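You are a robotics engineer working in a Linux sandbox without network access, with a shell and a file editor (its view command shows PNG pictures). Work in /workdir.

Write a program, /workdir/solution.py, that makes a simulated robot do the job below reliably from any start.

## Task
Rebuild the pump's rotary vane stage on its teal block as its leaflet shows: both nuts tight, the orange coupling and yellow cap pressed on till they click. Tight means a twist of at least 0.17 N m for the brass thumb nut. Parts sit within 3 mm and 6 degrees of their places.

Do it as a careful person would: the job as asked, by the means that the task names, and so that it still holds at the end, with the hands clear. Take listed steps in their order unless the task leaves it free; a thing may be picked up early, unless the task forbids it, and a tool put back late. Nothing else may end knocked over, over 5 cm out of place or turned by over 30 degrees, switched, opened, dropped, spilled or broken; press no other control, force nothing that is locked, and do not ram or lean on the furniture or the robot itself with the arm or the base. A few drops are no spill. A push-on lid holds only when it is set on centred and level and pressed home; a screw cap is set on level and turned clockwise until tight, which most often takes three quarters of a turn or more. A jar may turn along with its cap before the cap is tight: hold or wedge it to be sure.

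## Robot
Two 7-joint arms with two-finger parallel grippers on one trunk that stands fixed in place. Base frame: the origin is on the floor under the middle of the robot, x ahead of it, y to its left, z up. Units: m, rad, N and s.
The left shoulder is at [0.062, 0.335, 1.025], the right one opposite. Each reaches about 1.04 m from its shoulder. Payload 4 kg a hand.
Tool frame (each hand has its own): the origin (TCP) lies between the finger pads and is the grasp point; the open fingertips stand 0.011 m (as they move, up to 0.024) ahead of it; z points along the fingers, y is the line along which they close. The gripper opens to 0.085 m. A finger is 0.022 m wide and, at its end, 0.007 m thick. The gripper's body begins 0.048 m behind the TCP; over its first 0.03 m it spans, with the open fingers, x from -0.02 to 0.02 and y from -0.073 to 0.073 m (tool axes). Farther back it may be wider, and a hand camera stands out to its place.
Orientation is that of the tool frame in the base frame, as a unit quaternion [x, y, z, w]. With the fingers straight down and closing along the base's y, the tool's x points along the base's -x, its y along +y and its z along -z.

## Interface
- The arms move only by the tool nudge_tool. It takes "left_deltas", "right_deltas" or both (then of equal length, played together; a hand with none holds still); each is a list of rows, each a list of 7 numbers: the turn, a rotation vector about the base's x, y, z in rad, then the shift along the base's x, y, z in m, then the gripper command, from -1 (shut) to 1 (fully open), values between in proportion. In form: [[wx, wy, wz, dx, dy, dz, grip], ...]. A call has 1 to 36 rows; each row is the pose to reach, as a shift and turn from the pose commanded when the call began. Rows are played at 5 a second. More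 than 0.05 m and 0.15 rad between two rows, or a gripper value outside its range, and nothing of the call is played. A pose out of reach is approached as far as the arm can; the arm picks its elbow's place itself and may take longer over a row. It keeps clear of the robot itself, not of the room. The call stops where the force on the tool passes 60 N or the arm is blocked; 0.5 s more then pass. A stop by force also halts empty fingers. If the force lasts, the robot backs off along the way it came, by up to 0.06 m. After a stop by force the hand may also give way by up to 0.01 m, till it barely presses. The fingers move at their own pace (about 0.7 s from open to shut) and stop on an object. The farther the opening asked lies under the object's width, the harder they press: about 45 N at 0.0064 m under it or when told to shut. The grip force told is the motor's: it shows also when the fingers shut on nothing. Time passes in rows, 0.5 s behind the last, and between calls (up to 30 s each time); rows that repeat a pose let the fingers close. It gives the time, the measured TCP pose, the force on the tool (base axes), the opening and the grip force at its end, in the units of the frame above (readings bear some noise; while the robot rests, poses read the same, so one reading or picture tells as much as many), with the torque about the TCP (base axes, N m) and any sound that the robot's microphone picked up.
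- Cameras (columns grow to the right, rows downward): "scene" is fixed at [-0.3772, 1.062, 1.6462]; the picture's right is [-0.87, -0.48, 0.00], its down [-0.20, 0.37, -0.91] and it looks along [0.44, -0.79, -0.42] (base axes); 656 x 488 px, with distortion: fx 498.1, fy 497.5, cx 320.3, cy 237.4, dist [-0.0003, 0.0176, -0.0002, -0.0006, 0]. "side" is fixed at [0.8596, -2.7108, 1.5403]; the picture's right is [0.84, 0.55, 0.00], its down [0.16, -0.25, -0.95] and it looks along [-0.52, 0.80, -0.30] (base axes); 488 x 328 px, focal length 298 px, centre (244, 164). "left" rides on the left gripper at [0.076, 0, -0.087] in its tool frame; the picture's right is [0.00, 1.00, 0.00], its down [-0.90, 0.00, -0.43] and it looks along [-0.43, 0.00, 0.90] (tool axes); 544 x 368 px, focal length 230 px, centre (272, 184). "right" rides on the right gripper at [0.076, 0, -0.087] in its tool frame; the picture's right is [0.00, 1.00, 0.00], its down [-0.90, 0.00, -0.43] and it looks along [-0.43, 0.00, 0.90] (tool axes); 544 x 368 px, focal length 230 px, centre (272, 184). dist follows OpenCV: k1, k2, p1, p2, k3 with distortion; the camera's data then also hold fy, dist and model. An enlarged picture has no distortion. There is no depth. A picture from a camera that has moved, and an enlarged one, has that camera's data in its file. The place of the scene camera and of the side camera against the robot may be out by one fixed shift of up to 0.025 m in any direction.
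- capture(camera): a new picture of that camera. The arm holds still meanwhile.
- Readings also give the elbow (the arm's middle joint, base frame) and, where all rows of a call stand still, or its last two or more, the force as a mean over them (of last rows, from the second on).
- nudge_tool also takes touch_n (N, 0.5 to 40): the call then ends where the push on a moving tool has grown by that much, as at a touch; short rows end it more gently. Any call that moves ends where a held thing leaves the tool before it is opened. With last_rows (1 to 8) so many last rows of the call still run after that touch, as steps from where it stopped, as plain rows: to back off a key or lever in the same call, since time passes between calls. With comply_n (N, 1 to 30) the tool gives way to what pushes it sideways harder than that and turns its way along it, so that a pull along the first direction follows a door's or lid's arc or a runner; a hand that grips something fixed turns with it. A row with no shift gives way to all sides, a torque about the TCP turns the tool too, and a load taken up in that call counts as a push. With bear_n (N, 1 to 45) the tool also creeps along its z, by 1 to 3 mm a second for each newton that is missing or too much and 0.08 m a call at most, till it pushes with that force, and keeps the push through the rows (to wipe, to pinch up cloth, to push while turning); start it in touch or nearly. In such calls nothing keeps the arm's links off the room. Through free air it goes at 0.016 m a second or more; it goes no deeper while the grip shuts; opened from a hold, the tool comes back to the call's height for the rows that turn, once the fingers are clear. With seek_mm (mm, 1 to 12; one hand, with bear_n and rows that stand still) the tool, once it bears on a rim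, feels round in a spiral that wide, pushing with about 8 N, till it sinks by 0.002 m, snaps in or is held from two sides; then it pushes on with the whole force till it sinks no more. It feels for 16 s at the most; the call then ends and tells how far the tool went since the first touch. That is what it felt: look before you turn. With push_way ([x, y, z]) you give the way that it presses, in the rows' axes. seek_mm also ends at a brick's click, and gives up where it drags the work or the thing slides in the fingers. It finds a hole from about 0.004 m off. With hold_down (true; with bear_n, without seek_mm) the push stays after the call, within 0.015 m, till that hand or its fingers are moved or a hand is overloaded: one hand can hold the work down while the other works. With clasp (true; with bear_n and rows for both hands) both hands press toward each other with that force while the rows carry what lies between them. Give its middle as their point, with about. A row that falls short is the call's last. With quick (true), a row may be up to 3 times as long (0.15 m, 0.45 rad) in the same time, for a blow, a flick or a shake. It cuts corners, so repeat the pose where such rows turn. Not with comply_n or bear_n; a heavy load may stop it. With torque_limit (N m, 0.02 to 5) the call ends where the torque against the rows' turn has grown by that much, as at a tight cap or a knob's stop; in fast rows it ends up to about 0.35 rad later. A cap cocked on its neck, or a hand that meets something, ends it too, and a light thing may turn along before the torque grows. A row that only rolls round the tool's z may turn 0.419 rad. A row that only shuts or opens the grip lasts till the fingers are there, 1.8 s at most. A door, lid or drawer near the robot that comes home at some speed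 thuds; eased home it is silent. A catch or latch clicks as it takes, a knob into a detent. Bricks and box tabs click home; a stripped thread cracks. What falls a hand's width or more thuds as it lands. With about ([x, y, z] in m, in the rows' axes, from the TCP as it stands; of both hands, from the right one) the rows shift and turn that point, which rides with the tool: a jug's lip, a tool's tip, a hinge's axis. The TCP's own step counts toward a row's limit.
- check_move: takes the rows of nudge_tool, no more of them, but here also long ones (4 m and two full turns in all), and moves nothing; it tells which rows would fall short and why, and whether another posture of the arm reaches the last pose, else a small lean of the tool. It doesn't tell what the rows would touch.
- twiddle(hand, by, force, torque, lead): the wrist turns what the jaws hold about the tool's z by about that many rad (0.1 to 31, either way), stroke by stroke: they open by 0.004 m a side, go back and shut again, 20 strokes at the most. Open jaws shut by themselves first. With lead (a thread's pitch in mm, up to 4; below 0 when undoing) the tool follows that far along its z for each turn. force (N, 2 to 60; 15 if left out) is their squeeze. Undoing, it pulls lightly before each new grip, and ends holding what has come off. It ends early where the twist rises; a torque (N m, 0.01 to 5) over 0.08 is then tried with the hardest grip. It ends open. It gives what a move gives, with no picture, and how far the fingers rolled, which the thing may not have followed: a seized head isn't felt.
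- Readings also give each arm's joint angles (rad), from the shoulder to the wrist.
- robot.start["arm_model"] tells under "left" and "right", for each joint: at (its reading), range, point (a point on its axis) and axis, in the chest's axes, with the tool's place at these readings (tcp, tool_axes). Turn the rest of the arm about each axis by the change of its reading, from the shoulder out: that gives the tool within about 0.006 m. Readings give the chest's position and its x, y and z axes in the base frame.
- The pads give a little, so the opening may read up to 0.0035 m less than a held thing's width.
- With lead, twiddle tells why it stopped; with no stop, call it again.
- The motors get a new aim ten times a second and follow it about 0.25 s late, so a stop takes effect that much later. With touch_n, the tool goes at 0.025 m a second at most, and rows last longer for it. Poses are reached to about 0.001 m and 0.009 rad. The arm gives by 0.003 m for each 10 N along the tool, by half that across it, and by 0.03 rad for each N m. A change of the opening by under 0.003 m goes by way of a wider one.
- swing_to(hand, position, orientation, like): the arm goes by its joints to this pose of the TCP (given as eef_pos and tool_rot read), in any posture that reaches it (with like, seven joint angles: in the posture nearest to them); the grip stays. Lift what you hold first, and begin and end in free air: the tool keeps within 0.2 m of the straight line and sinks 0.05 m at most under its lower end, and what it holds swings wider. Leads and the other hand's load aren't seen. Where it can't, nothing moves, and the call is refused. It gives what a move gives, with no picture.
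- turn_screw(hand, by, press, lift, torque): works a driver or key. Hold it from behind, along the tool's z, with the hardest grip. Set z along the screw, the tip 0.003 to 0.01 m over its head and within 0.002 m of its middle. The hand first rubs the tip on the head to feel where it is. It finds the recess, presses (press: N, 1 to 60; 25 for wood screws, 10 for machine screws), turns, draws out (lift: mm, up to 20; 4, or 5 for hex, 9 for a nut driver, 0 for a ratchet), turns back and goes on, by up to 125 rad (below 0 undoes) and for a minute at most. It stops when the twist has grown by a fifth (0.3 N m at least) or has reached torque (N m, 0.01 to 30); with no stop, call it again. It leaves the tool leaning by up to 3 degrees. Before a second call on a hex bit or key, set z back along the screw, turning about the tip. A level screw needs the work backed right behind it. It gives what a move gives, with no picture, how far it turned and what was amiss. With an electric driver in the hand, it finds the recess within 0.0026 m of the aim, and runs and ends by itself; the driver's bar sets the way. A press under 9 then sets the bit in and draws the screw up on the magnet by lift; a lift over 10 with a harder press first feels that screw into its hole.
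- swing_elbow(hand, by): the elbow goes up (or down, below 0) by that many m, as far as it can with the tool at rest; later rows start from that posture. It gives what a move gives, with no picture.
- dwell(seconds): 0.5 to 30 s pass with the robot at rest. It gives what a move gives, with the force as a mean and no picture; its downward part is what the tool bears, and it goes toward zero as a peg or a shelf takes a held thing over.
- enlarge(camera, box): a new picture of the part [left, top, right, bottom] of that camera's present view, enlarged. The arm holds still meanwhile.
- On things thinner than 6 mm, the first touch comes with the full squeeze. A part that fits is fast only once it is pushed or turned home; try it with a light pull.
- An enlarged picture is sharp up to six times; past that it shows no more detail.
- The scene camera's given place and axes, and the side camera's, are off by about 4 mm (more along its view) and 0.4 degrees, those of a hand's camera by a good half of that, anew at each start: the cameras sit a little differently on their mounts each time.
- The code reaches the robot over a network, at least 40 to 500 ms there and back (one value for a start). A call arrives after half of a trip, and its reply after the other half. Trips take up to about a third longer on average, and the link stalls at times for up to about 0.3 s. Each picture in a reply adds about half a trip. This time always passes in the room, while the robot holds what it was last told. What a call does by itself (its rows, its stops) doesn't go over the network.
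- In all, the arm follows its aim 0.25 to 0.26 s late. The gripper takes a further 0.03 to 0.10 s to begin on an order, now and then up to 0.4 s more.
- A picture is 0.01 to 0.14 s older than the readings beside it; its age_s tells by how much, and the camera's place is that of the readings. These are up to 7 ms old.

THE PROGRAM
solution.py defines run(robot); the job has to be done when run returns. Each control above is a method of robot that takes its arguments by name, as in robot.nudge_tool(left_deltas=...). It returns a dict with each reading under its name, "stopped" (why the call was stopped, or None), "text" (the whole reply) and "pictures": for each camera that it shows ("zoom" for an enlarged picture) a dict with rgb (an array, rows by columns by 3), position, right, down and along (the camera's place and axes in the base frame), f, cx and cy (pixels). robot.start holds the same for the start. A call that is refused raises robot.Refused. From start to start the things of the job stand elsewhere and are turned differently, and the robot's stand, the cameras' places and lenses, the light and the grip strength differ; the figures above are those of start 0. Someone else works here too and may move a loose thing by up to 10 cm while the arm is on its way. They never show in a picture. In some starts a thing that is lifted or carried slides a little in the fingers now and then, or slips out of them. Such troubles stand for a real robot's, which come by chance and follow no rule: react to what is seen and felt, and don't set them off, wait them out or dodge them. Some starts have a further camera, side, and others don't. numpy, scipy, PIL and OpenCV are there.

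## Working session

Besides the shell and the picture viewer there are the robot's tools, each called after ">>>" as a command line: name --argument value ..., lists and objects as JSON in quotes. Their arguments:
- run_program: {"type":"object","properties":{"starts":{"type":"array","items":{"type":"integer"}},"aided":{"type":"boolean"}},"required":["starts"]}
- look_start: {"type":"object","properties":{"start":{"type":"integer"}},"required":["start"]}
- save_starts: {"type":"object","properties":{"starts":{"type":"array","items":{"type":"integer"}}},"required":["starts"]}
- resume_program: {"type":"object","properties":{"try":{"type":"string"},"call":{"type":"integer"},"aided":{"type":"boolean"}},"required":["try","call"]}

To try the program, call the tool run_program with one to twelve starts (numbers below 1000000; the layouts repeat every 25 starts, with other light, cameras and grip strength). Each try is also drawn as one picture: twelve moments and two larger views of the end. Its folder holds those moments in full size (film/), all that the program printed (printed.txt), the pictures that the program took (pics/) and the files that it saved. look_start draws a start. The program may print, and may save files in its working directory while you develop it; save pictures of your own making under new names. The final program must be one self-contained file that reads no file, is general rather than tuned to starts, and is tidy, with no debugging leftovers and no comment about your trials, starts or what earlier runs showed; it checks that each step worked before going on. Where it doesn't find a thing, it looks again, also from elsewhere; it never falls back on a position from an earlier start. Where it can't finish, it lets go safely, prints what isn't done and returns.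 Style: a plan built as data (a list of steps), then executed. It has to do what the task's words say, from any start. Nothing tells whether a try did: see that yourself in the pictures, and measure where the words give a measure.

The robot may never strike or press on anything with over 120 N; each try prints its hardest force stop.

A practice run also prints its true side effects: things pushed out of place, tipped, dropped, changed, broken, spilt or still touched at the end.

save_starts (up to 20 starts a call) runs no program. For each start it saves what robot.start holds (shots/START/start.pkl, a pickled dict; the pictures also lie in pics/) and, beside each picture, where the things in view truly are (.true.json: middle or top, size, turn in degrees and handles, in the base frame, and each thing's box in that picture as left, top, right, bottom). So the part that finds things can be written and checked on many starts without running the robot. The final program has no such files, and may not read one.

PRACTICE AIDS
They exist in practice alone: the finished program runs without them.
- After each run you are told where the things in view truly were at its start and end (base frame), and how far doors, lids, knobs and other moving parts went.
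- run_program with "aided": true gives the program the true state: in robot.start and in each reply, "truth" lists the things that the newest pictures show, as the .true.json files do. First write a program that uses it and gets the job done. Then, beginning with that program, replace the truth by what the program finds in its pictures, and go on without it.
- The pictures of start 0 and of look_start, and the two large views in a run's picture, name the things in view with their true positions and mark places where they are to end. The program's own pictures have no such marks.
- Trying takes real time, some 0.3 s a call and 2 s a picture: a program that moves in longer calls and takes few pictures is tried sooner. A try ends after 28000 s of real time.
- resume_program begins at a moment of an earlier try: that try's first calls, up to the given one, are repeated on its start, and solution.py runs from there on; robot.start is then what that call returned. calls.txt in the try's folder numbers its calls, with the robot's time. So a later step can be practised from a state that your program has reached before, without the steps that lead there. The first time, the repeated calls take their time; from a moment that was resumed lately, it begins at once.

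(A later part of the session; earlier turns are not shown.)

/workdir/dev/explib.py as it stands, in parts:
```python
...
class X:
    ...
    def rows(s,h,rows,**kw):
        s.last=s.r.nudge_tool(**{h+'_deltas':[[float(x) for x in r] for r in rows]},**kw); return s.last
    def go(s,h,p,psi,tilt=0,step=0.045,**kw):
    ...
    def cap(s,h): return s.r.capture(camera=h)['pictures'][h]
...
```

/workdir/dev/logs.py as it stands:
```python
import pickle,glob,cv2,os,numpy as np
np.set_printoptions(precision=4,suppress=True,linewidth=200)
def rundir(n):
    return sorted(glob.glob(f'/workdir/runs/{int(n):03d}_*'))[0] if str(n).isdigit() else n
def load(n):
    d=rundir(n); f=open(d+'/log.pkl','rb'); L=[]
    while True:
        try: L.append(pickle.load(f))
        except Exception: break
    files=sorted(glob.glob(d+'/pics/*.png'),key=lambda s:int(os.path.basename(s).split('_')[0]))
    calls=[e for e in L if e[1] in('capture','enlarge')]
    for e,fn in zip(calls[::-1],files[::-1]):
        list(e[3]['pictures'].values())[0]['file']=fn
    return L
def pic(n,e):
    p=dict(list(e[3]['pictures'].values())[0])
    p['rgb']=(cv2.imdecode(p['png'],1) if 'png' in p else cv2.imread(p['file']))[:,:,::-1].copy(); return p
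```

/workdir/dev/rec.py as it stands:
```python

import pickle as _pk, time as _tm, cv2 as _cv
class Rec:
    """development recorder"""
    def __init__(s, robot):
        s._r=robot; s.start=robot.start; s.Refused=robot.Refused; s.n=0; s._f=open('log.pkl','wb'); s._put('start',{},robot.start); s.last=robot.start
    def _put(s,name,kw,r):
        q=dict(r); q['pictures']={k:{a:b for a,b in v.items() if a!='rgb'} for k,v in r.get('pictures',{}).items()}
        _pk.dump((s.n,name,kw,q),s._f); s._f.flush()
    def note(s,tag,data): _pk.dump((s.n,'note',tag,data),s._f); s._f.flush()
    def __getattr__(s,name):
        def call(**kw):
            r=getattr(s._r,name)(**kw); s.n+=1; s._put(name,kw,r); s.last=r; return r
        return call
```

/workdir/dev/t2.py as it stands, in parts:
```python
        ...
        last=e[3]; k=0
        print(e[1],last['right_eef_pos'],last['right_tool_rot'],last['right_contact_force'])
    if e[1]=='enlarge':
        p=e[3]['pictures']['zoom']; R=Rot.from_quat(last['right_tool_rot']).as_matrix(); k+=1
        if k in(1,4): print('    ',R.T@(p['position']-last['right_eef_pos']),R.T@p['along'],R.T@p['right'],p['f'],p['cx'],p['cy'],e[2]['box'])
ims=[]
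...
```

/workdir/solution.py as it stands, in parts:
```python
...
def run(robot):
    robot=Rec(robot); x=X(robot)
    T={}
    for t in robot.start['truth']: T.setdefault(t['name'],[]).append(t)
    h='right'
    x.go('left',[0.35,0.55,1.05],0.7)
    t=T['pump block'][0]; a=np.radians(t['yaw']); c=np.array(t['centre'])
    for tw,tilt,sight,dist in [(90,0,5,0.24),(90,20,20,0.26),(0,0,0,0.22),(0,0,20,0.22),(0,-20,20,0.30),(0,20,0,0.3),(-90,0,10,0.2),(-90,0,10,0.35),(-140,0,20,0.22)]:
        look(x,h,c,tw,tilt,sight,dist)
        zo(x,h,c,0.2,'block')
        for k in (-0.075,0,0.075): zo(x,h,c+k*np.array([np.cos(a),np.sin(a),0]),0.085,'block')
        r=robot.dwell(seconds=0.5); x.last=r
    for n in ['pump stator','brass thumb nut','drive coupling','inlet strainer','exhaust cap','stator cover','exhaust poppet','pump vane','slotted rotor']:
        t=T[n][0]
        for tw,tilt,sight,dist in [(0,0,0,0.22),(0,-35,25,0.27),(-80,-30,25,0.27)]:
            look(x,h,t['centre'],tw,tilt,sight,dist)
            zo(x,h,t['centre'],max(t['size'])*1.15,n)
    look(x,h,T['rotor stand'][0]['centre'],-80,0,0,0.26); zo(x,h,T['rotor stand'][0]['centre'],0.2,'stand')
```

View /workdir/dev/m.png

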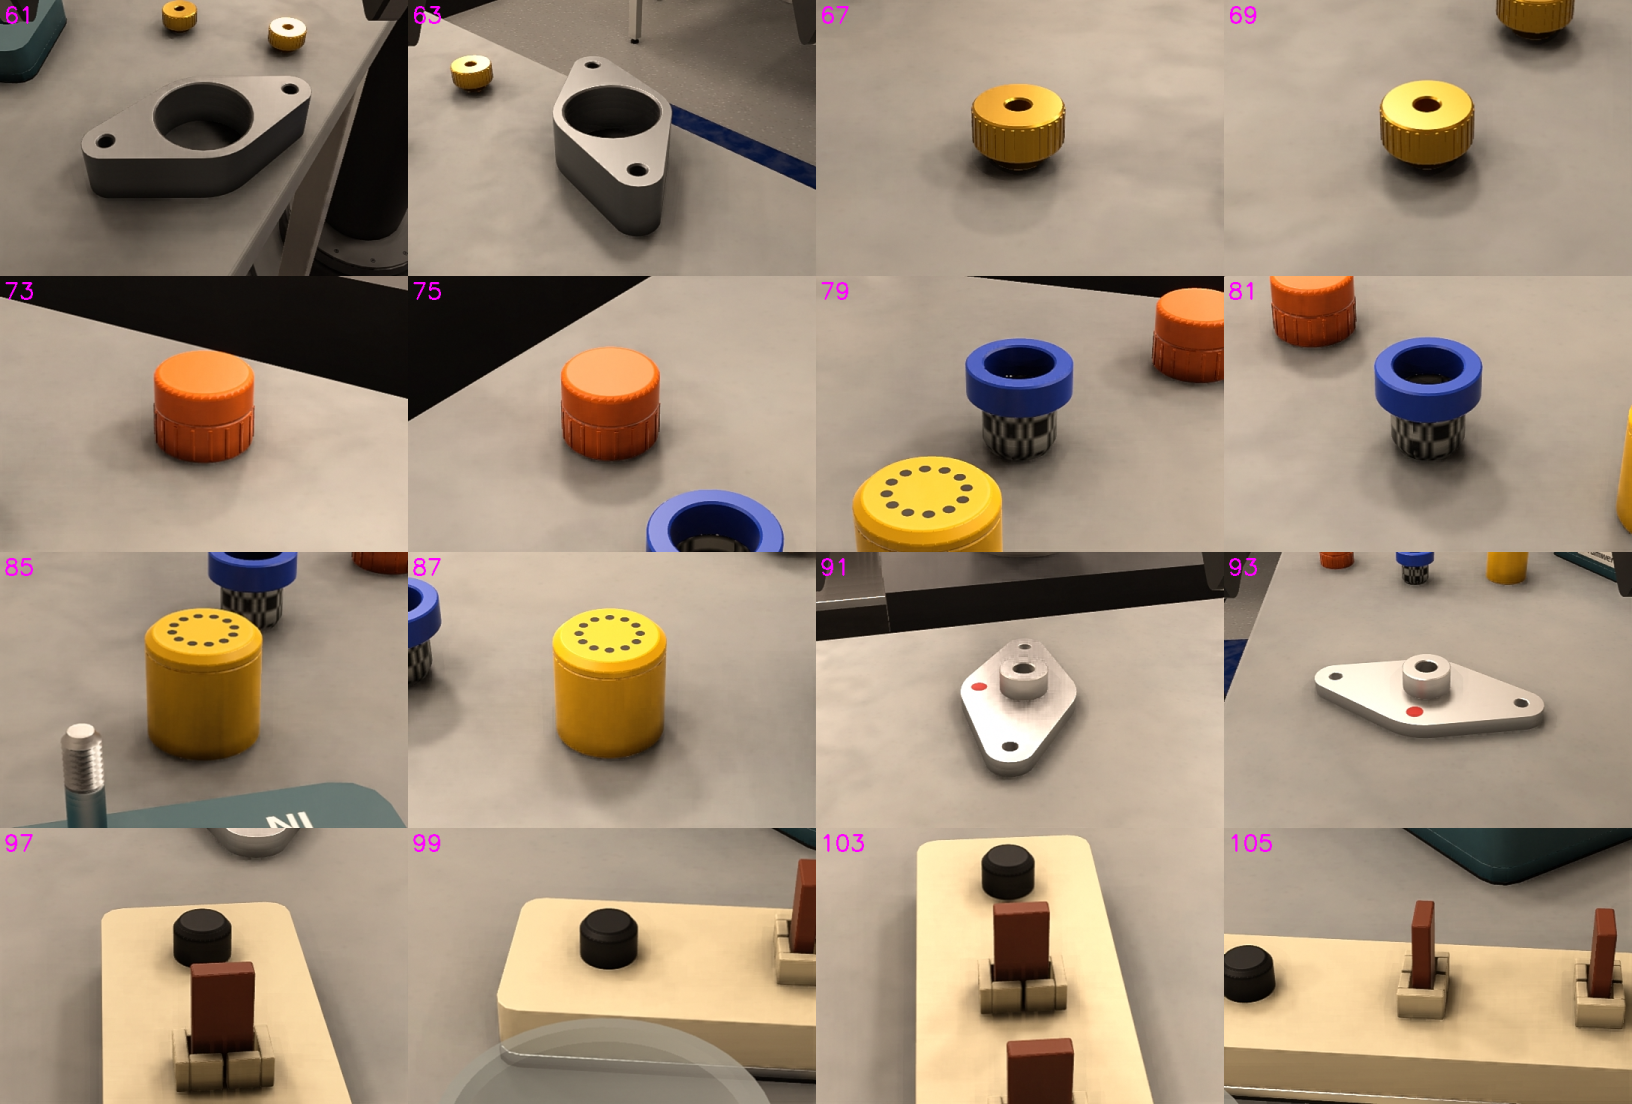

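```bash
cd /workdir; cat > dev/rect.py <<'E'
import sys; sys.path.insert(0,'/workdir/dev')
from logs import *
from scipy.spatial.transform import Rotation as Rot
from scipy.optimize import least_squares
from scipy.ndimage import map_coordinates
def camT(p):
    T=np.eye(4); R=np.array([p['right'],p['down'],p['along']]).T; u,_,v=np.linalg.svd(R); T[:3,:3]=u@v; T[:3,3]=p['position']; return T
def se3(v):
    T=np.eye(4); T[:3,:3]=Rot.from_rotvec(v[3:]).as_matrix(); T[:3,3]=v[:3]; return T
def proj(p,T,P):
    d=(P-T[:3,3])@T[:3,:3]; return d[...,:2]/d[...,2:]*p['f']+[p['cx']-0.5,p['cy']-0.5]
def edges(p,uv,n,w,thr=6):
    s=np.arange(-w-1,w+1.01,0.5); q=(uv[:,None]+s[None,:,None]*n[:,None]).astype(np.float32)
    if 'sm' not in p: p['sm']=cv2.GaussianBlur(p['rgb'].astype(np.float32),(0,0),0.7)
    pr=cv2.remap(p['sm'],q[...,0],q[...,1],cv2.INTER_CUBIC)
    g=np.linalg.norm(pr[:,2:]-pr[:,:-2],axis=2); s=s[1:-1]
    pk=(g[:,1:-1]>=g[:,:-2])&(g[:,1:-1]>g[:,2:])
    sc=pk*np.minimum(g[:,1:-1],25)*np.exp(-(s[1:-1]/w)**2)
    k=sc.argmax(1)+1; i=np.arange(len(k)); a,b,c=g[i,k-1],g[i,k],g[i,k+1]
    d=s[k]+0.25*(a-c)/(a-2*b+c-1e-9)
    ok=(b>thr)&pk[i,k-1]&(uv>4).all(1)&(uv<[540,364]).all(1)
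    return uv+d[:,None]*n,ok
E
cat > dev/ba.py <<'E'
from rect import *
L=load(6); V=[]; last=None
N=np.eye(4); a=np.radians(25.5); N[:3,:3]=np.array([[0,1,0],[-np.cos(a),0,-np.sin(a)],[-np.sin(a),0,np.cos(a)]]).T; N[:3,3]=[0.076,0,-0.087]
mode=sys.argv[1]
for i,(e,b) in enumerate(zip(L,L[1:])):
    if e[1]=='enlarge' and b[3]=='block':
        p=pic(6,e); p['T']=camT(p)
        r=[x for x in L[i:] if x[1]=='dwell'][0][3]
        if mode=='tcp':
            T=p['T']@np.linalg.inv(N); T[:3,3]=r['right_eef_pos']; T[:3,:3]=Rot.from_quat(r['right_tool_rot']).as_matrix(); p['T']=T@N
        V.append(p)
rings={'dot':[0,-34.5,24,4.5],'hole':[0,3,24,6.7],'in':[-88,0,24,12.8],'seat':[88,0,38,10.5]}
th=np.linspace(0,2*np.pi,48,endpoint=False); C=np.stack([np.cos(th),np.sin(th),0*th],1); Tn=np.stack([-np.sin(th),np.cos(th),0*th],1)
B=se3([0.539,-0.284,0.74,0,0,np.radians(-63)])
x=np.r_[np.zeros(7),np.ravel(list(rings.values()))].astype(float)
def pts(x):
    g=x[7:].reshape(-1,4); P=np.vstack([r[:3]+r[3]*C for r in g])/1000; return P@B[:3,:3].T+B[:3,3]
TT=np.vstack([Tn]*len(rings))@B[:3,:3].T
def uvs(x,p,P):
    return proj(dict(f=p['f']*(1+x[6]/1000),cx=p['cx'],cy=p['cy']),p['T']@se3(x[:6]/1000),P)
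# initial: per ring coarse shift search
def assoc(x,w,search):
    A=[]; P=pts(x)
    for p in V:
        uv=uvs(x,p,P); t=uvs(x,p,P+TT*1e-4)-uv; n=np.stack([t[:,1],-t[:,0]],1); n/=np.linalg.norm(n,axis=1)[:,None]
        if search:
            im=cv2.GaussianBlur(p['rgb'].astype(np.float32),(0,0),1.5); gx=cv2.Sobel(im,-1,1,0)/8; gy=cv2.Sobel(im,-1,0,1)/8
            r=int(p['f']*0.005/0.22); S=np.stack(np.meshgrid(*[np.arange(-r,r+1)]*2),-1).reshape(-1,2)
            for k in range(len(rings)):
                sl=slice(48*k,48*k+48); q=(uv[sl][None]+S[:,None]).astype(np.float32)
                g=np.linalg.norm(cv2.remap(gx,q[...,0],q[...,1],1)*n[sl,0,None]+cv2.remap(gy,q[...,0],q[...,1],1)*n[sl,1,None],axis=2)
                uv[sl]+=S[np.sqrt(g).mean(1).argmax()]
        m,ok=edges(p,uv,n,w)
        for k in range(len(rings)):
            if ok[48*k:48*k+48].mean()<0.6: ok[48*k:48*k+48]=False
        A.append((m,n,ok))
    return A
def res(x,A):
    P=pts(x); return np.concatenate([((uvs(x,p,P)-m)*n).sum(1)[ok] for p,(m,n,ok) in zip(V,A)])
for w,s in[(4,1),(4,1),(3,0),(3,0),(2,0),(2,0)]:
    A=assoc(x,w,s); x=least_squares(res,x,args=(A,),loss='cauchy',f_scale=0.7).x; r=res(x,A); print(len(r),np.median(abs(r)),x[:7])
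print(x[7:].reshape(-1,4))
P=pts(x)
for p,(m,n,ok) in list(zip(V,A))[2::4]:
    r=((uvs(x,p,P)-m)*n).sum(1)[ok]; d=np.linalg.lstsq(n[ok],r,rcond=None)[0]; print(ok.sum(),d*np.linalg.norm(p['position']-B[:3,3])/p['f']*1000)
np.save('dev/cal5.npy',x[:7]) if mode=='cam' else None
E
PYTHONPATH=dev python3 dev/ba.py cam; PYTHONPATH=dev python3 dev/ba.py tcp
```

```text
Traceback (most recent call last):
  File "/workdir/dev/ba.py", line 1, in <module>
    from rect import *
  File "/workdir/dev/rect.py", line 2, in <module>
    from logs import *
  File "/workdir/dev/logs.py", line 1, in <module>
    import pickle,glob,cv2,os,numpy as np
ModuleNotFoundError: No module named 'cv2'
Traceback (most recent call last):
  File "/workdir/dev/ba.py", line 1, in <module>
    from rect import *
  File "/workdir/dev/rect.py", line 2, in <module>
    from logs import *
  File "/workdir/dev/logs.py", line 1, in <module>
    import pickle,glob,cv2,os,numpy as np
ModuleNotFoundError: No module named 'cv2'
```

```bash
cd /workdir; python3 dev/ba.py cam;  python3 dev/ba.py tcp
```

```text
2900 0.24075780787151407 [ 0.2565 -1.3112 -2.9152  1.7765 -0.1302  1.8251 -0.422 ]
3319 0.2761328728063436 [ 0.2561 -1.2856 -2.915   1.9815 -0.0745  1.7559 -0.2042]
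3311 0.26455261406642033 [ 0.2635 -1.2569 -2.9793  2.0553 -0.0784  1.7009 -0.0389]
3313 0.26398659136588354 [ 0.2595 -1.2632 -2.9539  2.0342 -0.0629  1.7004 -0.1571]
3266 0.2586526457217811 [ 0.2595 -1.2638 -2.9819  2.0324 -0.0594  1.6706 -0.0037]
3267 0.2561649217435123 [ 0.2564 -1.2622 -2.9914  2.032  -0.0562  1.7012  0.0055]
[[  1.0905 -33.6127  24.1548   4.2541]
 [  0.907    3.5793  23.8222   6.5954]
 [-88.9375   0.7838  23.8236  11.7943]
 [ 90.9263   1.4878  36.0384  11.0132]]
96 [0.0156 0.1306]
96 [-0.1258  0.0096]
96 [-0.0304 -0.0291]
96 [0.1124 0.1383]
96 [-0.0158 -0.1583]
86 [ 0.0234 -0.092 ]
96 [-0.0261  0.0048]
96 [0.0038 0.2323]
93 [ 0.0464 -0.0209]
2888 0.3662631580234737 [ 0.0508 -1.1778 -3.6501  1.3866  0.0787  3.191   0.145 ]
3319 0.3809185437747806 [-0.019  -1.204  -3.5072  1.1943  0.219   3.4089 -0.9321]
3312 0.38772508005128425 [-0.0125 -1.2085 -3.5263  1.1836  0.2498  3.3013 -0.8312]
3312 0.38899342995096364 [-0.0189 -1.2071 -3.531   1.1825  0.2729  3.2844 -0.8508]
3271 0.37714501212095497 [-0.0142 -1.2043 -3.5394  1.1847  0.2671  3.2472 -0.82  ]
3272 0.37251350543735917 [-0.0166 -1.2038 -3.5516  1.1763  0.2764  3.2309 -0.787 ]
[[ -0.2481 -34.3325  24.5128   4.2633]
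 [ -0.3852   2.9541  24.2246   6.597 ]
 [-90.3537   0.2717  24.4476  11.798 ]
 [ 89.8727   0.7652  36.3857  11.0271]]
96 [0.1815 0.1195]
96 [-0.3287  0.0452]
96 [ 0.1447 -0.0115]
96 [ 0.1229 -0.0344]
96 [ 0.0119 -0.0221]
85 [-0.3128 -0.0657]
96 [-0.1686  0.0875]
96 [0.1196 0.1436]
93 [ 0.1566 -0.017 ]
```

```bash
cd /workdir; cat > dev/geo.py <<'E'
from rect import *
L=load(6); X=se3(np.load('dev/cal5.npy')[:6]/1000); V={}
T={}
for t in L[0][3]['truth']: T.setdefault(t['name'],t)
for e,b in zip(L,L[1:]):
    if e[1]=='enlarge':
        p=pic(6,e); p['T']=camT(p)@X; V.setdefault(b[3],[]).append(p)
def samp(p,P):
    uv=proj(p,p['T'],P).astype(np.float32); return cv2.remap(p['rgb'],uv[...,0],uv[...,1],cv2.INTER_CUBIC)
def grid(p,o,a,b,ra,rb,n=400):
    k=n/(ra[1]-ra[0]); u=ra[0]+(np.arange(n)+.5)/k; v=rb[1]-(np.arange(int((rb[1]-rb[0])*k))+.5)/k
    im=samp(p,o+(u[None,:,None]*a+v[:,None,None]*b)/1000)
    im=(255*(im/255.)**0.7).astype(np.uint8)
    for x in range(int(np.ceil(ra[0]/5))*5,int(ra[1])+1,5):
        for y in range(int(np.ceil(rb[0]/5))*5,int(rb[1])+1,5):
            cv2.circle(im,(int((x-ra[0])*k),int((rb[1]-y)*k)),2 if x==0 or y==0 else 1,(0,255,0) if x%10==0 and y%10==0 else (255,0,255),-1)
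    return im
def org(n):
    t=T[n]; return np.array([t['centre'][0]+0.0012,t['centre'][1]-0.0004,t['foot_top_z'][0]]),np.radians(t['yaw'])
if __name__=='__main__':
    ims=[]
    for n in ['brass thumb nut','drive coupling','inlet strainer','exhaust cap','stator cover','exhaust poppet','pump vane']:
        o,y=org(n); p=V[n][2 if n!='pump vane' else 1]; d=o-p['T'][:3,3]; a=np.cross(d,[0,0,1]); a/=np.linalg.norm(a)
        ims.append(grid(p,o,a,np.array([0,0,1.]),(-22,22),(-6,38)))
    n='slotted rotor'; o,y=org(n); p=V[n][1]; d=o-p['T'][:3,3]; a=np.cross(d,[0,0,1]); a/=np.linalg.norm(a)
    ims.append(grid(p,o,a,np.array([0,0,1.]),(-40,40),(0,80)))
    for n,z,r,x0 in[('slotted rotor',39,22,0),('pump vane',27,11,0),('pump stator',28,32,30),('stator cover',8,32,30)]:
        o,y=org(n); a=np.array([np.cos(y),np.sin(y),0]); b=np.cross([0,0,1],a)
        ims.append(grid(V[n][0],o+[0,0,z/1000],a,b,(x0-r,x0+r),(-r,r)))
    cv2.imwrite('dev/m.png',np.vstack([np.hstack([cv2.resize(m,(400,400)) for m in ims[i:i+4]]) for i in range(0,12,4)])[:,:,::-1])
E
python3 dev/geo.py
```

```text
(no output)
```

View /workdir/dev/m.png

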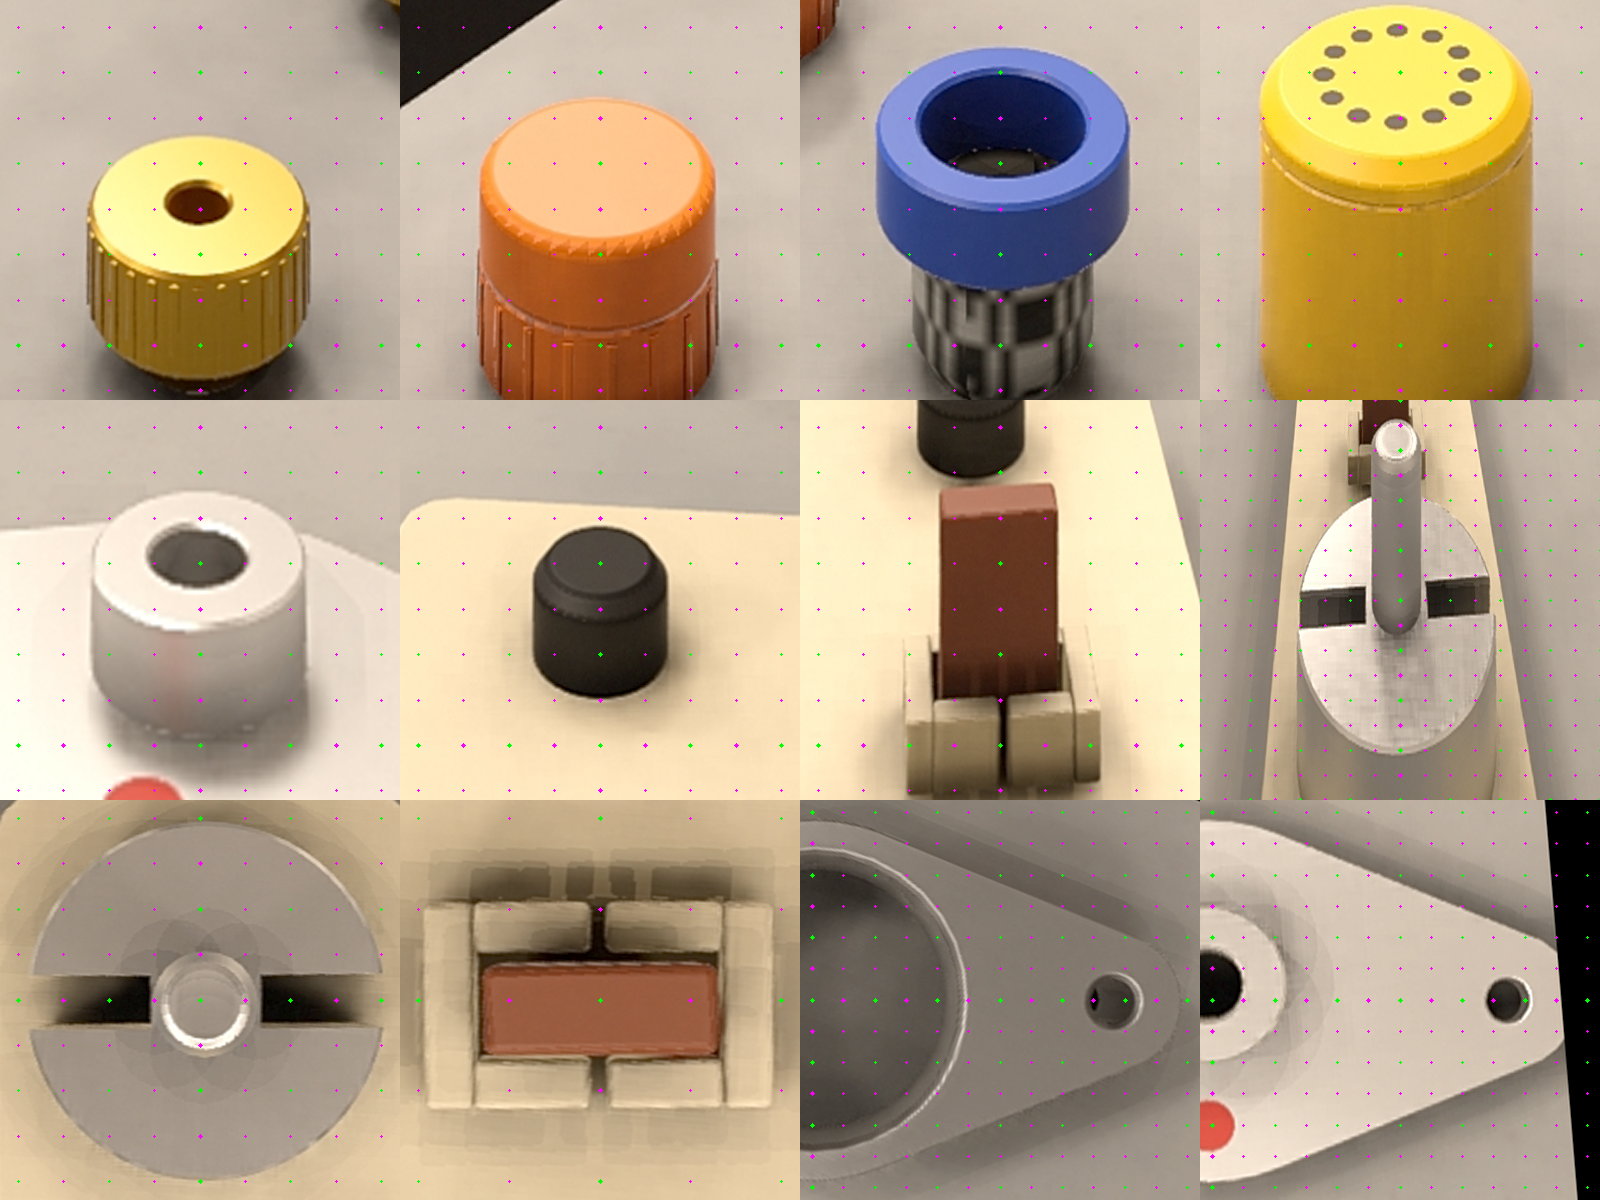

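```bash
cd /workdir; mkdir -p src; cat > src/10_frames.py <<'E'
"""Rebuilds the pump's rotary vane stage on its block.

PLAN, at the end of this file, lists the leaflet's steps; run() carries them out. Things are
found by fitting their known shapes to the edges in the hand cameras' pictures. Poses are
4 x 4 matrices in the base frame; lengths are in metres unless they are marked as mm.
"""
from dataclasses import dataclass, field
from itertools import product

import cv2
import numpy as np
from scipy.spatial import ConvexHull, cKDTree
from scipy.spatial.transform import Rotation

MM = 0.001
DEG = np.pi / 180
UP = np.array([0.0, 0.0, 1.0])


class Trouble(Exception):
    """Something did not go as it should; the message says what was seen or felt."""


# ---------------------------------------------------------------------------- frames

def frame(shift=(0, 0, 0), turn=(0, 0, 0)):
    pose = np.eye(4)
    pose[:3, :3] = cv2.Rodrigues(np.array(turn, float))[0]
    pose[:3, 3] = shift
    return pose


def yawed(angle, shift=(0, 0, 0)):
    return frame(shift, (0, 0, angle))


def raised(pose, height):
    return frame(UP * height) @ pose


def inverse(pose):
    back = np.eye(4)
    back[:3, :3] = pose[:3, :3].T
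    back[:3, 3] = -pose[:3, :3].T @ pose[:3, 3]
    return back


def carry(pose, points):
    return np.asarray(points, float) @ pose[:3, :3].T + pose[:3, 3]


def turn_between(start, goal):
    return Rotation.from_matrix(goal[:3, :3] @ start[:3, :3].T).as_rotvec()


def bearing(vector):
    return np.arctan2(vector[1], vector[0])


def tilt_of(pose):
    return np.arccos(np.clip(pose[2, 2], -1, 1))


def wrap(angle, period=2 * np.pi):
    return (angle + period / 2) % period - period / 2


def length(vectors):
    return np.linalg.norm(vectors, axis=-1)


def unit(vectors):
    return vectors / np.maximum(length(vectors), 1e-12)[..., None]

E
cat > src/20_shape.py <<'E'

# ---------------------------------------------------------------------------- shapes (in mm)

def circle(radius, x=0.0, y=0.0, corners=64):
    angles = (np.arange(corners) + 0.5) * 2 * np.pi / corners
    return np.column_stack([x + radius * np.cos(angles), y + radius * np.sin(angles)])


def hull(*outlines):
    points = np.vstack(outlines)
    return points[ConvexHull(points).vertices]


def oblong(long, wide, radius, x=0.0, y=0.0):
    return hull(*[circle(radius, x + i * (long / 2 - radius), y + j * (wide / 2 - radius), 24)
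                  for i in (-1, 1) for j in (-1, 1)])


def loop(outline, z, inset=0.0):
    """The outline, drawn in by inset and lifted to z, as points in metres."""
    along = unit(np.roll(outline, -1, 0) - outline)
    along = unit(along + np.roll(along, 1, 0))
    inward = np.column_stack([-along[:, 1], along[:, 0]])
    return np.column_stack([outline + inset * inward, np.full(len(outline), z)]) * MM


def spaced(points, spacing):
    """Evenly spaced points round a closed loop, and the loop's direction at each."""
    closed = np.vstack([points, points[:1]])
    way = np.r_[0, np.cumsum(length(np.diff(closed, axis=0)))]
    count = int(max(24, min(way[-1] / spacing, 140)))
    at = (np.arange(count) + 0.5) * way[-1] / count
    ahead, behind = (np.column_stack([np.interp(at + d, way, c) for c in closed.T])
                     for d in (0.2 * MM, -0.2 * MM))
    return (ahead + behind) / 2, unit(ahead - behind)


class Convex:
    """The convex hull of some points, as the planes that bound it."""

    def __init__(self, corners):
        self.corners = np.asarray(corners, float)
        self.planes = np.unique(ConvexHull(self.corners).equations.round(7), axis=0)

    def outside(self, points):
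        return (points @ self.planes[:, :3].T + self.planes[:, 3]).max(-1)

    def hides(self, points, eye, margin=-0.08 * MM):
        near = points @ self.planes[:, :3].T + self.planes[:, 3] - margin
        slope = (eye - points) @ self.planes[:, :3].T
        cross = -near / np.where(abs(slope) < 1e-12, 1e-12, slope)
        enter = np.where(slope < 0, cross, 0).max(1)
        leave = np.where(slope >= 0, cross, 1).min(1)
        return np.maximum(enter, 0) < np.minimum(leave, 1)


class Prism(Convex):
    """An upright convex piece of a thing; bevel is the (width, height) of its top edge."""

    def __init__(self, outline, foot, top, bevel=None, drawn=True):
        shoulder = top - (bevel[1] if bevel else 0)
        self.wall = loop(outline, foot), loop(outline, shoulder)
        self.rims = [*self.wall] + ([loop(outline, top, bevel[0])] if bevel else [])
        self.drawn = drawn
        few = cv2.approxPolyDP(outline.astype(np.float32), 0.07, True)[:, 0]
        keep = cKDTree(outline).query(few)[1]
        super().__init__(np.vstack([rim[keep] for rim in self.rims]))

    def flanks(self, eye, spacing):
        """Points on the two upright lines that bound the wall as seen from eye."""
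        foot, top = self.wall
        facing = np.cross(np.roll(foot, -1, 0) - foot, eye - foot)[:, 2] < 0
        ends = np.flatnonzero(facing != np.roll(facing, 1))
        rise = np.arange(spacing / 2, top[0, 2] - foot[0, 2], spacing)
        return (foot[ends, None] + rise[:, None] * UP).reshape(-1, 3)


class Shape:
    """A thing as convex pieces and as marks (outline, z, +1 if facing up else -1) on them."""

    def __init__(self, pieces, marks=(), spacing=1.0):
        self.pieces, self.spacing = pieces, spacing * MM
        lines = [(rim, 0) for piece in pieces if piece.drawn for rim in piece.rims]
        lines += [(loop(outline, z), facing) for outline, z, facing in marks]
        samples = [spaced(points, self.spacing) for points, _ in lines]
        self.points = np.vstack([points for points, _ in samples])
        self.along = np.vstack([along for _, along in samples])
        self.facing = np.concatenate([np.full(len(s[0]), f) for s, (_, f) in zip(samples, lines)])
        self.corners = np.vstack([piece.corners for piece in pieces])
        low, high = self.corners.min(0), self.corners.max(0)
        self.middle, self.size = (low + high) / 2, high - low
        self.radius = length(self.corners - self.middle).max()

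    def hides(self, points, eye, margin=-0.08 * MM):
        return np.any([piece.hides(points, eye, margin) for piece in self.pieces], axis=0)

    def outside(self, points):
        return np.min([piece.outside(points) for piece in self.pieces], axis=0)

    def edges(self, eye):
        """The points and directions of the edges that show from eye (in the thing's frame)."""
        shown = self.facing * (eye[2] - self.points[:, 2]) >= 0
        flanks = np.vstack([piece.flanks(eye, self.spacing) for piece in self.pieces if piece.drawn])
        points = np.vstack([self.points[shown], flanks])
        along = np.vstack([self.along[shown], np.tile(UP, (len(flanks), 1))])
        clear = ~self.hides(points, eye)
        return points[clear], along[clear]

E
cat > dev/geo2.py <<'E'
from geo import *
exec(open('src/10_frames.py').read()+open('src/20_shape.py').read())
def half(r,gap,s):
    a=np.linspace(np.arcsin(gap/r),np.pi-np.arcsin(gap/r),28); return s*r*np.column_stack([np.cos(a),np.sin(a)])
def fl(g): return hull(circle(g['R']),circle(g['re'],g['xe']),circle(g['re'],-g['xe']))
G={
'pump block':(dict(L=224,W=80,rc=12,z=24,xs=48,rs=3,zs=69,sb=1,xo=90,ro=11,zo=36,rh=6.6,yh=2.5,ri=11.8,xi=90,yd=34.75,rd=4.25,rso=5,rhi=5.4,rii=10.6),lambda g:Shape([Prism(oblong(g['L'],g['W'],g['rc']),0,g['z'])]+[Prism(circle(g['rs'],s*g['xs']),g['z'],g['zs'],(g['sb'],1.5)) for s in(-1,1)]+[Prism(circle(g['ro'],g['xo']),g['z'],g['zo'],(.5,.5))],[(circle(g['rh'],0,g['yh']),g['z'],1),(circle(g['ri'],-g['xi']),g['z'],1),(circle(g['rd'],0,-g['yd']),g['z']+.2,1),(circle(g['rso'],g['xo']),g['zo'],1)])),
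'pump stator':(dict(R=29,re=11,xe=48,z=28,rb=24,rh=4.5,xh=48),lambda g:Shape([Prism(fl(g),0,g['z'])],[(circle(g['rb']),g['z'],1)]+[(circle(g['rh'],s*g['xh']),g['z'],1) for s in(-1,1)])),
'stator cover':(dict(R=29,re=11,xe=48,z=7,rb=12,yb=2.5,zb=20,rbh=5.8,rh=3.9,xh=48,yd=20,rd=4),lambda g:Shape([Prism(fl(g),0,g['z']),Prism(circle(g['rb'],0,g['yb']),g['z'],g['zb'],(.5,.5))],[(circle(g['rbh'],0,g['yb']),g['zb'],1),(circle(g['rd'],0,-g['yd']),g['z']+.2,1)]+[(circle(g['rh'],s*g['xh']),g['z'],1) for s in(-1,1)])),
'brass thumb nut':(dict(r=12,z0=5,z=16,b=.6,rh=3.8,rc=7.5),lambda g:Shape([Prism(circle(g['r']),g['z0'],g['z'],(g['b'],g['b'])),Prism(circle(g['rc']),0,g['z0'])],[(circle(g['rh']),g['z'],1)])),
'drive coupling':(dict(r=13,z=20,b=1.5,bh=1.5,z0=.3),lambda g:Shape([Prism(circle(g['r']),g['z0'],g['z'],(g['b'],g['bh']))])),
'inlet strainer':(dict(r=14,z0=15.5,z=25,b=.5,rh=9.5,rc=10),lambda g:Shape([Prism(circle(g['r']),g['z0'],g['z'],(g['b'],g['b'])),Prism(circle(g['rc']),0,g['z0'])],[(circle(g['rh']),g['z'],1)])),
'exhaust cap':(dict(r=15,z=30,b=2.3,bh=2.5,z0=.3),lambda g:Shape([Prism(circle(g['r']),g['z0'],g['z'],(g['b'],g['bh']))])),
'exhaust poppet':(dict(r=7.5,z=21,b=2,bh=2,z0=11),lambda g:Shape([Prism(circle(g['r']),g['z0'],g['z'],(g['b'],g['bh']))],spacing=.6)),
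'pump vane':(dict(L=13,W=5,z=27,b=.5),lambda g:Shape([Prism(oblong(g['L'],g['W'],.6),9,g['z'],(g['b'],g['b']))],spacing=.6)),
'slotted rotor':(dict(r=20,gap=3,z0=12,z=39,hub=6,rs=5,zs=72,b=1.5),lambda g:Shape([Prism(half(g['r'],g['gap'],s),g['z0'],g['z']) for s in(-1,1)]+[Prism(oblong(2*g['hub'],2*g['gap']+1,.2),g['z0'],g['z']),Prism(circle(g['rs']),g['z'],g['zs'],(g['b'],g['b']))])),
'rotor stand':(dict(L=200,W=52,rc=8,z=18,y1=-25,y2=22,pl=19,pw=11,yp=-75),lambda g:Shape([Prism(oblong(g['W'],g['L'],g['rc']),0,g['z'])]+[Prism(oblong(g['pl'],g['pw'],.5,0,g[y]),g['z'],26) for y in('y1','y2')]+[Prism(circle(7.5,0,g['yp']),18,28,(2,2))])),
}
V['pump block']=V['block'][:24]; V['rotor stand']=V['stand']+V['pump vane']+V['exhaust poppet']
ims=[]
for n,(g0,mk) in G.items():
    o,y=org(n); keys=list(g0); x=np.r_[0,0,0,list(g0.values())].astype(float); x0=x.copy()
    def model(x):
        S=mk(dict(zip(keys,x[3:]))); P=yawed(y+x[2]*0.02,o+[x[0]/1000,x[1]/1000,0]); out=[]
        for p in V[n]:
            pt,al=S.edges(carry(inverse(P),p['T'][:3,3])); uv=proj(p,p['T'],carry(P,pt)); t=unit(proj(p,p['T'],carry(P,pt+al*1e-4))-uv); out.append((uv,t[:,::-1]*[1,-1]))
        return out
    for w in (5,4,3,2):
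        M=[]
        for p,(uv,nn) in zip(V[n],model(x)):
            m,ok=edges(p,uv,nn,w,3); M.append(m[ok])
        def res(x):
            r=[]
            for m,(uv,nn) in zip(M,model(x)):
                j=cKDTree(uv).query(m)[1]; r.append(((uv[j]-m)*nn[j]).sum(1))
            return np.r_[np.concatenate(r),(x-x0)*0.5]
        for it in range(2):
            r=res(x); J=np.array([np.clip((res(x+e*0.05)-r)/0.05,-12,12) for e in np.eye(len(x))]).T; W=1/(1+(r/(w/4))**2)
            x=x-np.linalg.solve(J.T@(J*W[:,None]),J.T@(r*W))
    print(n,np.median(abs(r)).round(2),x[:3].round(2),{k:round(float(v),2) for k,v in zip(keys,x[3:])},flush=True)
    k=1 if n!='rotor stand' else 0
    k=16 if n=='pump block' else k
    im=V[n][k]['rgb'].copy()
    for u in model(x)[k][0]: cv2.circle(im,tuple(np.round(u).astype(int)),0,(0,255,0),-1)
    ims.append(im)
ims.append(im*0)
cv2.imwrite('dev/m.png',np.vstack([np.hstack(ims[i:i+3]) for i in range(0,12,3)])[:,:,::-1])
E
time python3 dev/geo2.py
```

```text
pump block 0.27 [0.25 0.1  0.19] {'L': 223.89, 'W': 80.07, 'rc': 10.65, 'z': 23.87, 'xs': 48.01, 'rs': 2.95, 'zs': 69.02, 'sb': 0.95, 'xo': 90.11, 'ro': 11.04, 'zo': 36.36, 'rh': 6.62, 'yh': 2.44, 'ri': 11.81, 'xi': 89.9, 'yd': 34.8, 'rd': 4.27, 'rso': 5.16, 'rhi': 5.4, 'rii': 10.6}
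pump stator 0.36 [ 0.35 -0.56 -0.25] {'R': 28.85, 're': 10.56, 'xe': 48.27, 'z': 27.67, 'rb': 24.21, 'rh': 4.45, 'xh': 47.98}
stator cover 0.37 [-0.68 -0.25  0.05] {'R': 29.06, 're': 11.0, 'xe': 47.95, 'z': 7.6, 'rb': 12.1, 'yb': 2.79, 'zb': 19.73, 'rbh': 5.51, 'rh': 3.57, 'xh': 48.07, 'yd': 19.79, 'rd': 4.08}
brass thumb nut 0.32 [ 0.04 -0.21  0.86] {'r': 11.99, 'z0': 5.37, 'z': 15.92, 'b': 0.5, 'rh': 3.87, 'rc': 6.92}
drive coupling 0.56 [-0.13 -0.18  0.36] {'r': 13.05, 'z': 20.17, 'b': 1.41, 'bh': 1.24, 'z0': 0.46}
inlet strainer 0.44 [ 0.28 -0.02  0.26] {'r': 14.02, 'z0': 16.43, 'z': 24.93, 'b': 0.53, 'rh': 9.52, 'rc': 9.93}
exhaust cap 0.63 [-0.21 -0.28 -0.36] {'r': 14.93, 'z': 30.1, 'b': 2.02, 'bh': 2.05, 'z0': 0.36}
exhaust poppet 0.42 [ 0.13 -0.11 -0.33] {'r': 7.42, 'z': 20.76, 'b': 1.9, 'bh': 1.8, 'z0': 10.57}
pump vane 0.33 [ 0.1  -0.03  0.25] {'L': 13.16, 'W': 5.06, 'z': 27.22, 'b': 0.56}
slotted rotor 0.43 [-0.25 -0.49  0.28] {'r': 19.82, 'gap': 2.98, 'z0': 12.57, 'z': 39.09, 'hub': 6.18, 'rs': 5.02, 'zs': 72.1, 'b': 1.66}
rotor stand 0.65 [-0.07 -0.27  0.33] {'L': 199.94, 'W': 51.59, 'rc': 6.24, 'z': 17.4, 'y1': -25.02, 'y2': 22.05, 'pl': 19.59, 'pw': 11.52, 'yp': -74.39}
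real	0m13.675s
user	0m14.411s
sys	0m0.220s
```

View /workdir/dev/m.png

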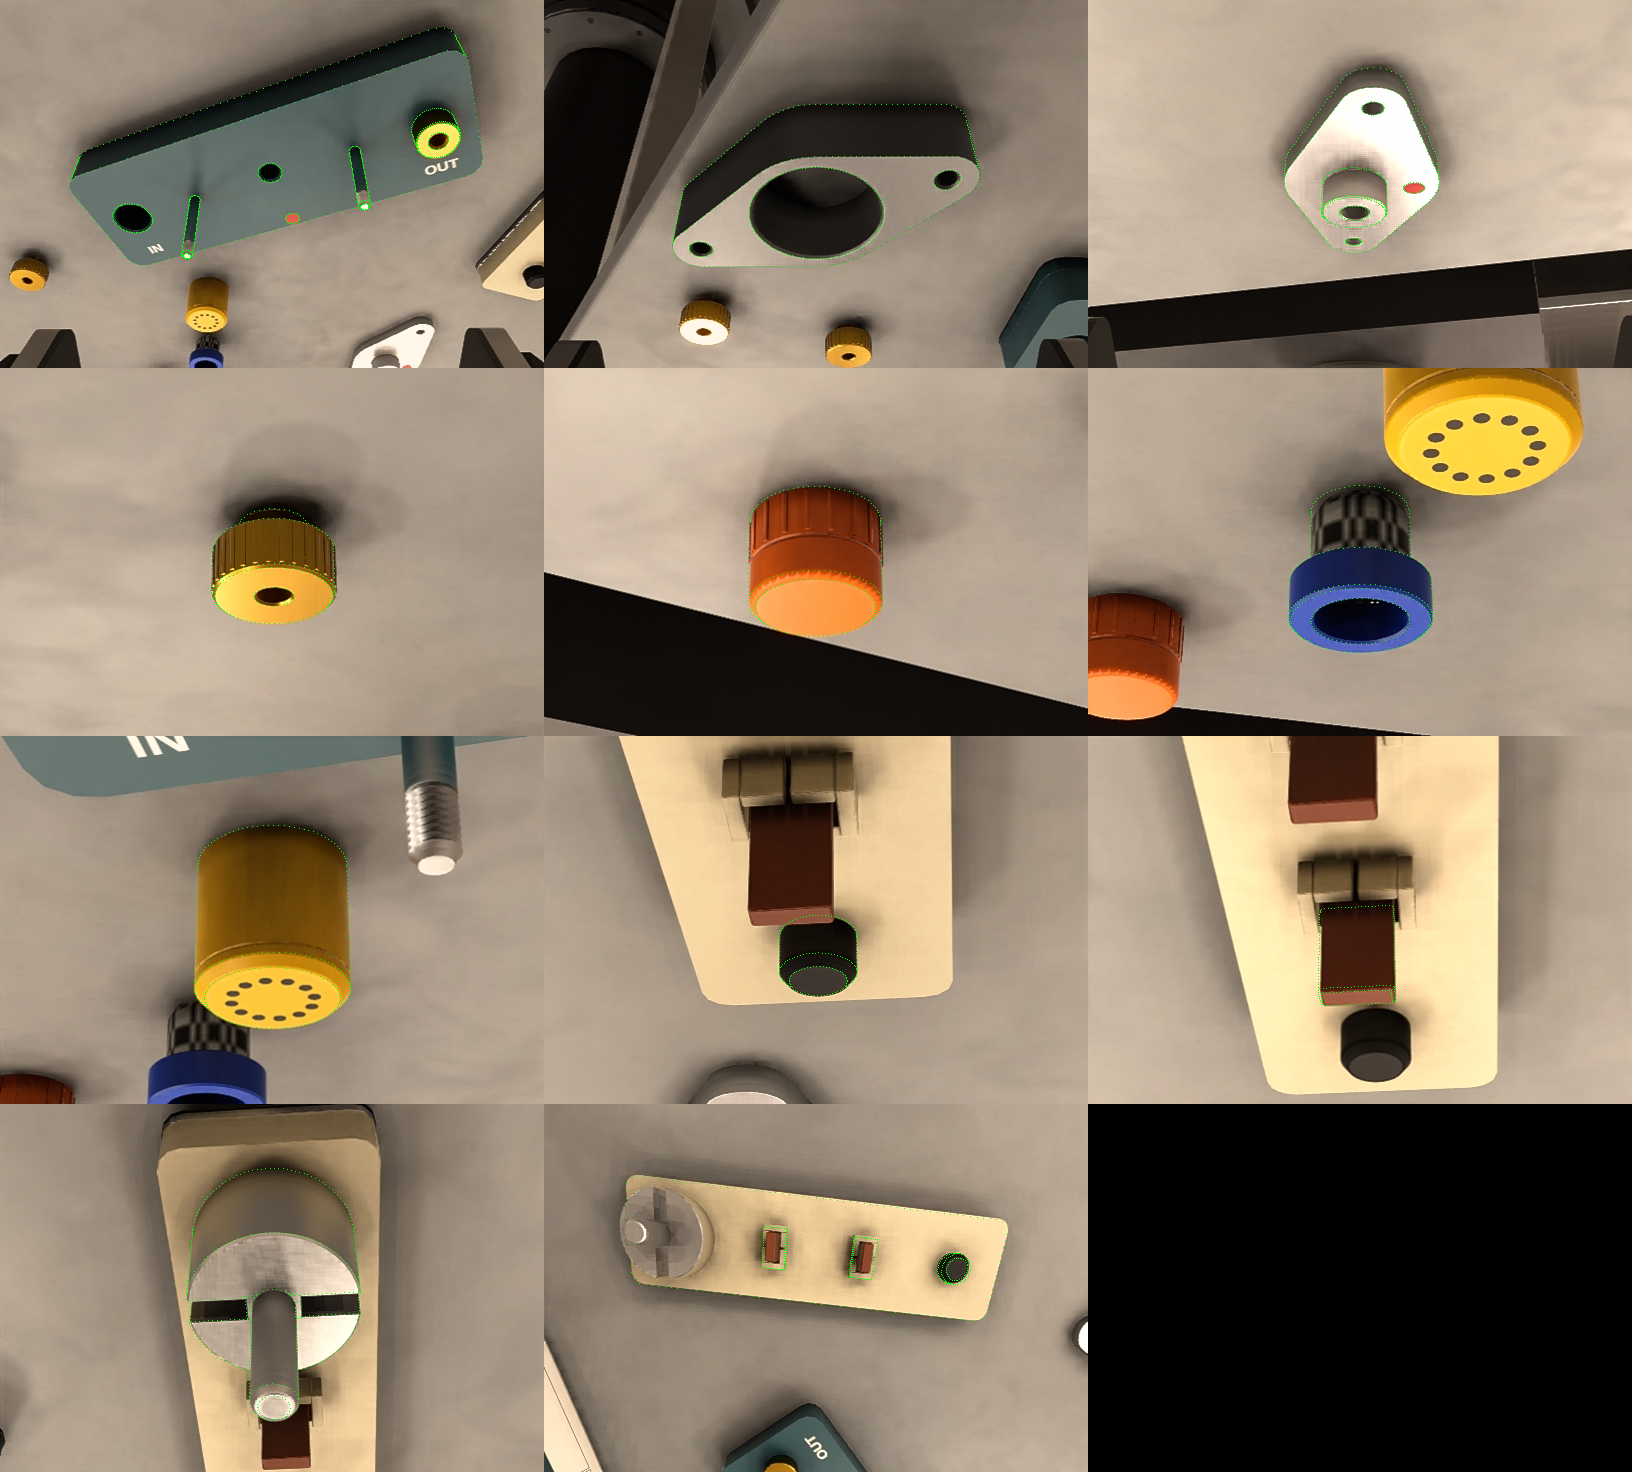

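```bash
cd /workdir; cat dev/explib.py dev/rec.py > solution.py; cat >> solution.py <<'E'
def run(robot):
    robot=Rec(robot); x=X(robot)
    h='right'
    x.go('left',[0.35,0.55,1.05],0.7)
    x.go(h,[0.66,-0.2,0.92],0.2)
    for w in (0.085,0.058,0.04,0.024,0.01,0.0):
        x.grip[h]=w/0.0425-1
        r=x.rows(h,[[0,0,0,0,0,0,x.grip[h]]]); print('W',w,r[h+'_width'],r[h+'_gripper_force'],r['t']); x.cap(h)
    def mv(d,n=1,hold=0,**kw):
        p,R=x.pose(h); t=x.last['t']; d=np.array(d)/1000
        r=x.rows(h,[[*(d[3:]*min(k,n)/n),*(d[:3]*min(k,n)/n),x.grip[h]] for k in range(1,n+1+hold)],**kw); q,R1=x.pose(h)
        print('M',d*1000,'->',((q-p)*1000).round(1),((R1*R.inv()).as_rotvec()*1000).round(0),round(r['t']-t,1),r[h+'_contact_force'],r['stopped'])
    for d in ([0,0,0],[0,0,0],[.3,0,0],[.3,0,0],[.3,0,0],[1,0,0],[-.5,0,0],[-.5,0,0],[-1,0,0],[-1,0,0],[0,.5,0],[0,.5,0],[0,1,0],[0,1,0],[0,-.5,0],[0,-.5,0],[0,-1,0],[0,-1,0],[0,0,-10],[0,0,-10],[0,0,-10],[0,0,-10],[0,0,10],[0,0,10],[0,0,-10],[0,0,-10]):
        mv(d+[0,0,0],1)
    for d in ([0,0,10],[0,0,10],[0,0,-10],[0,0,-10],[0,10,0],[0,10,0],[0,-10,0],[0,-10,0]): mv([0,0,0]+d)
    mv([0,0,-80,0,0,0],4)
    mv([0,0,-60,0,0,0],20,touch_n=3); print(x.last['text'])
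    mv([0,0,0,0,0,0],2)
    for k in range(4): mv([0,0,0.7,0,0,0],1,2)
    mv([0,0,-10,0,0,0],10,touch_n=2); print(x.last[h+'_eef_pos'])
    x.cap(h)
    mv([0,0,60,0,0,0],3)
    print(robot.check_move(right_deltas=[[0,0,0,0.05,0,0,1],[0,0,0,0.25,0,0,1]]))
    print(robot.check_move(right_deltas=[[0,0,0,0.05,0,0,1]]))
E
```

```text
(no output)
```

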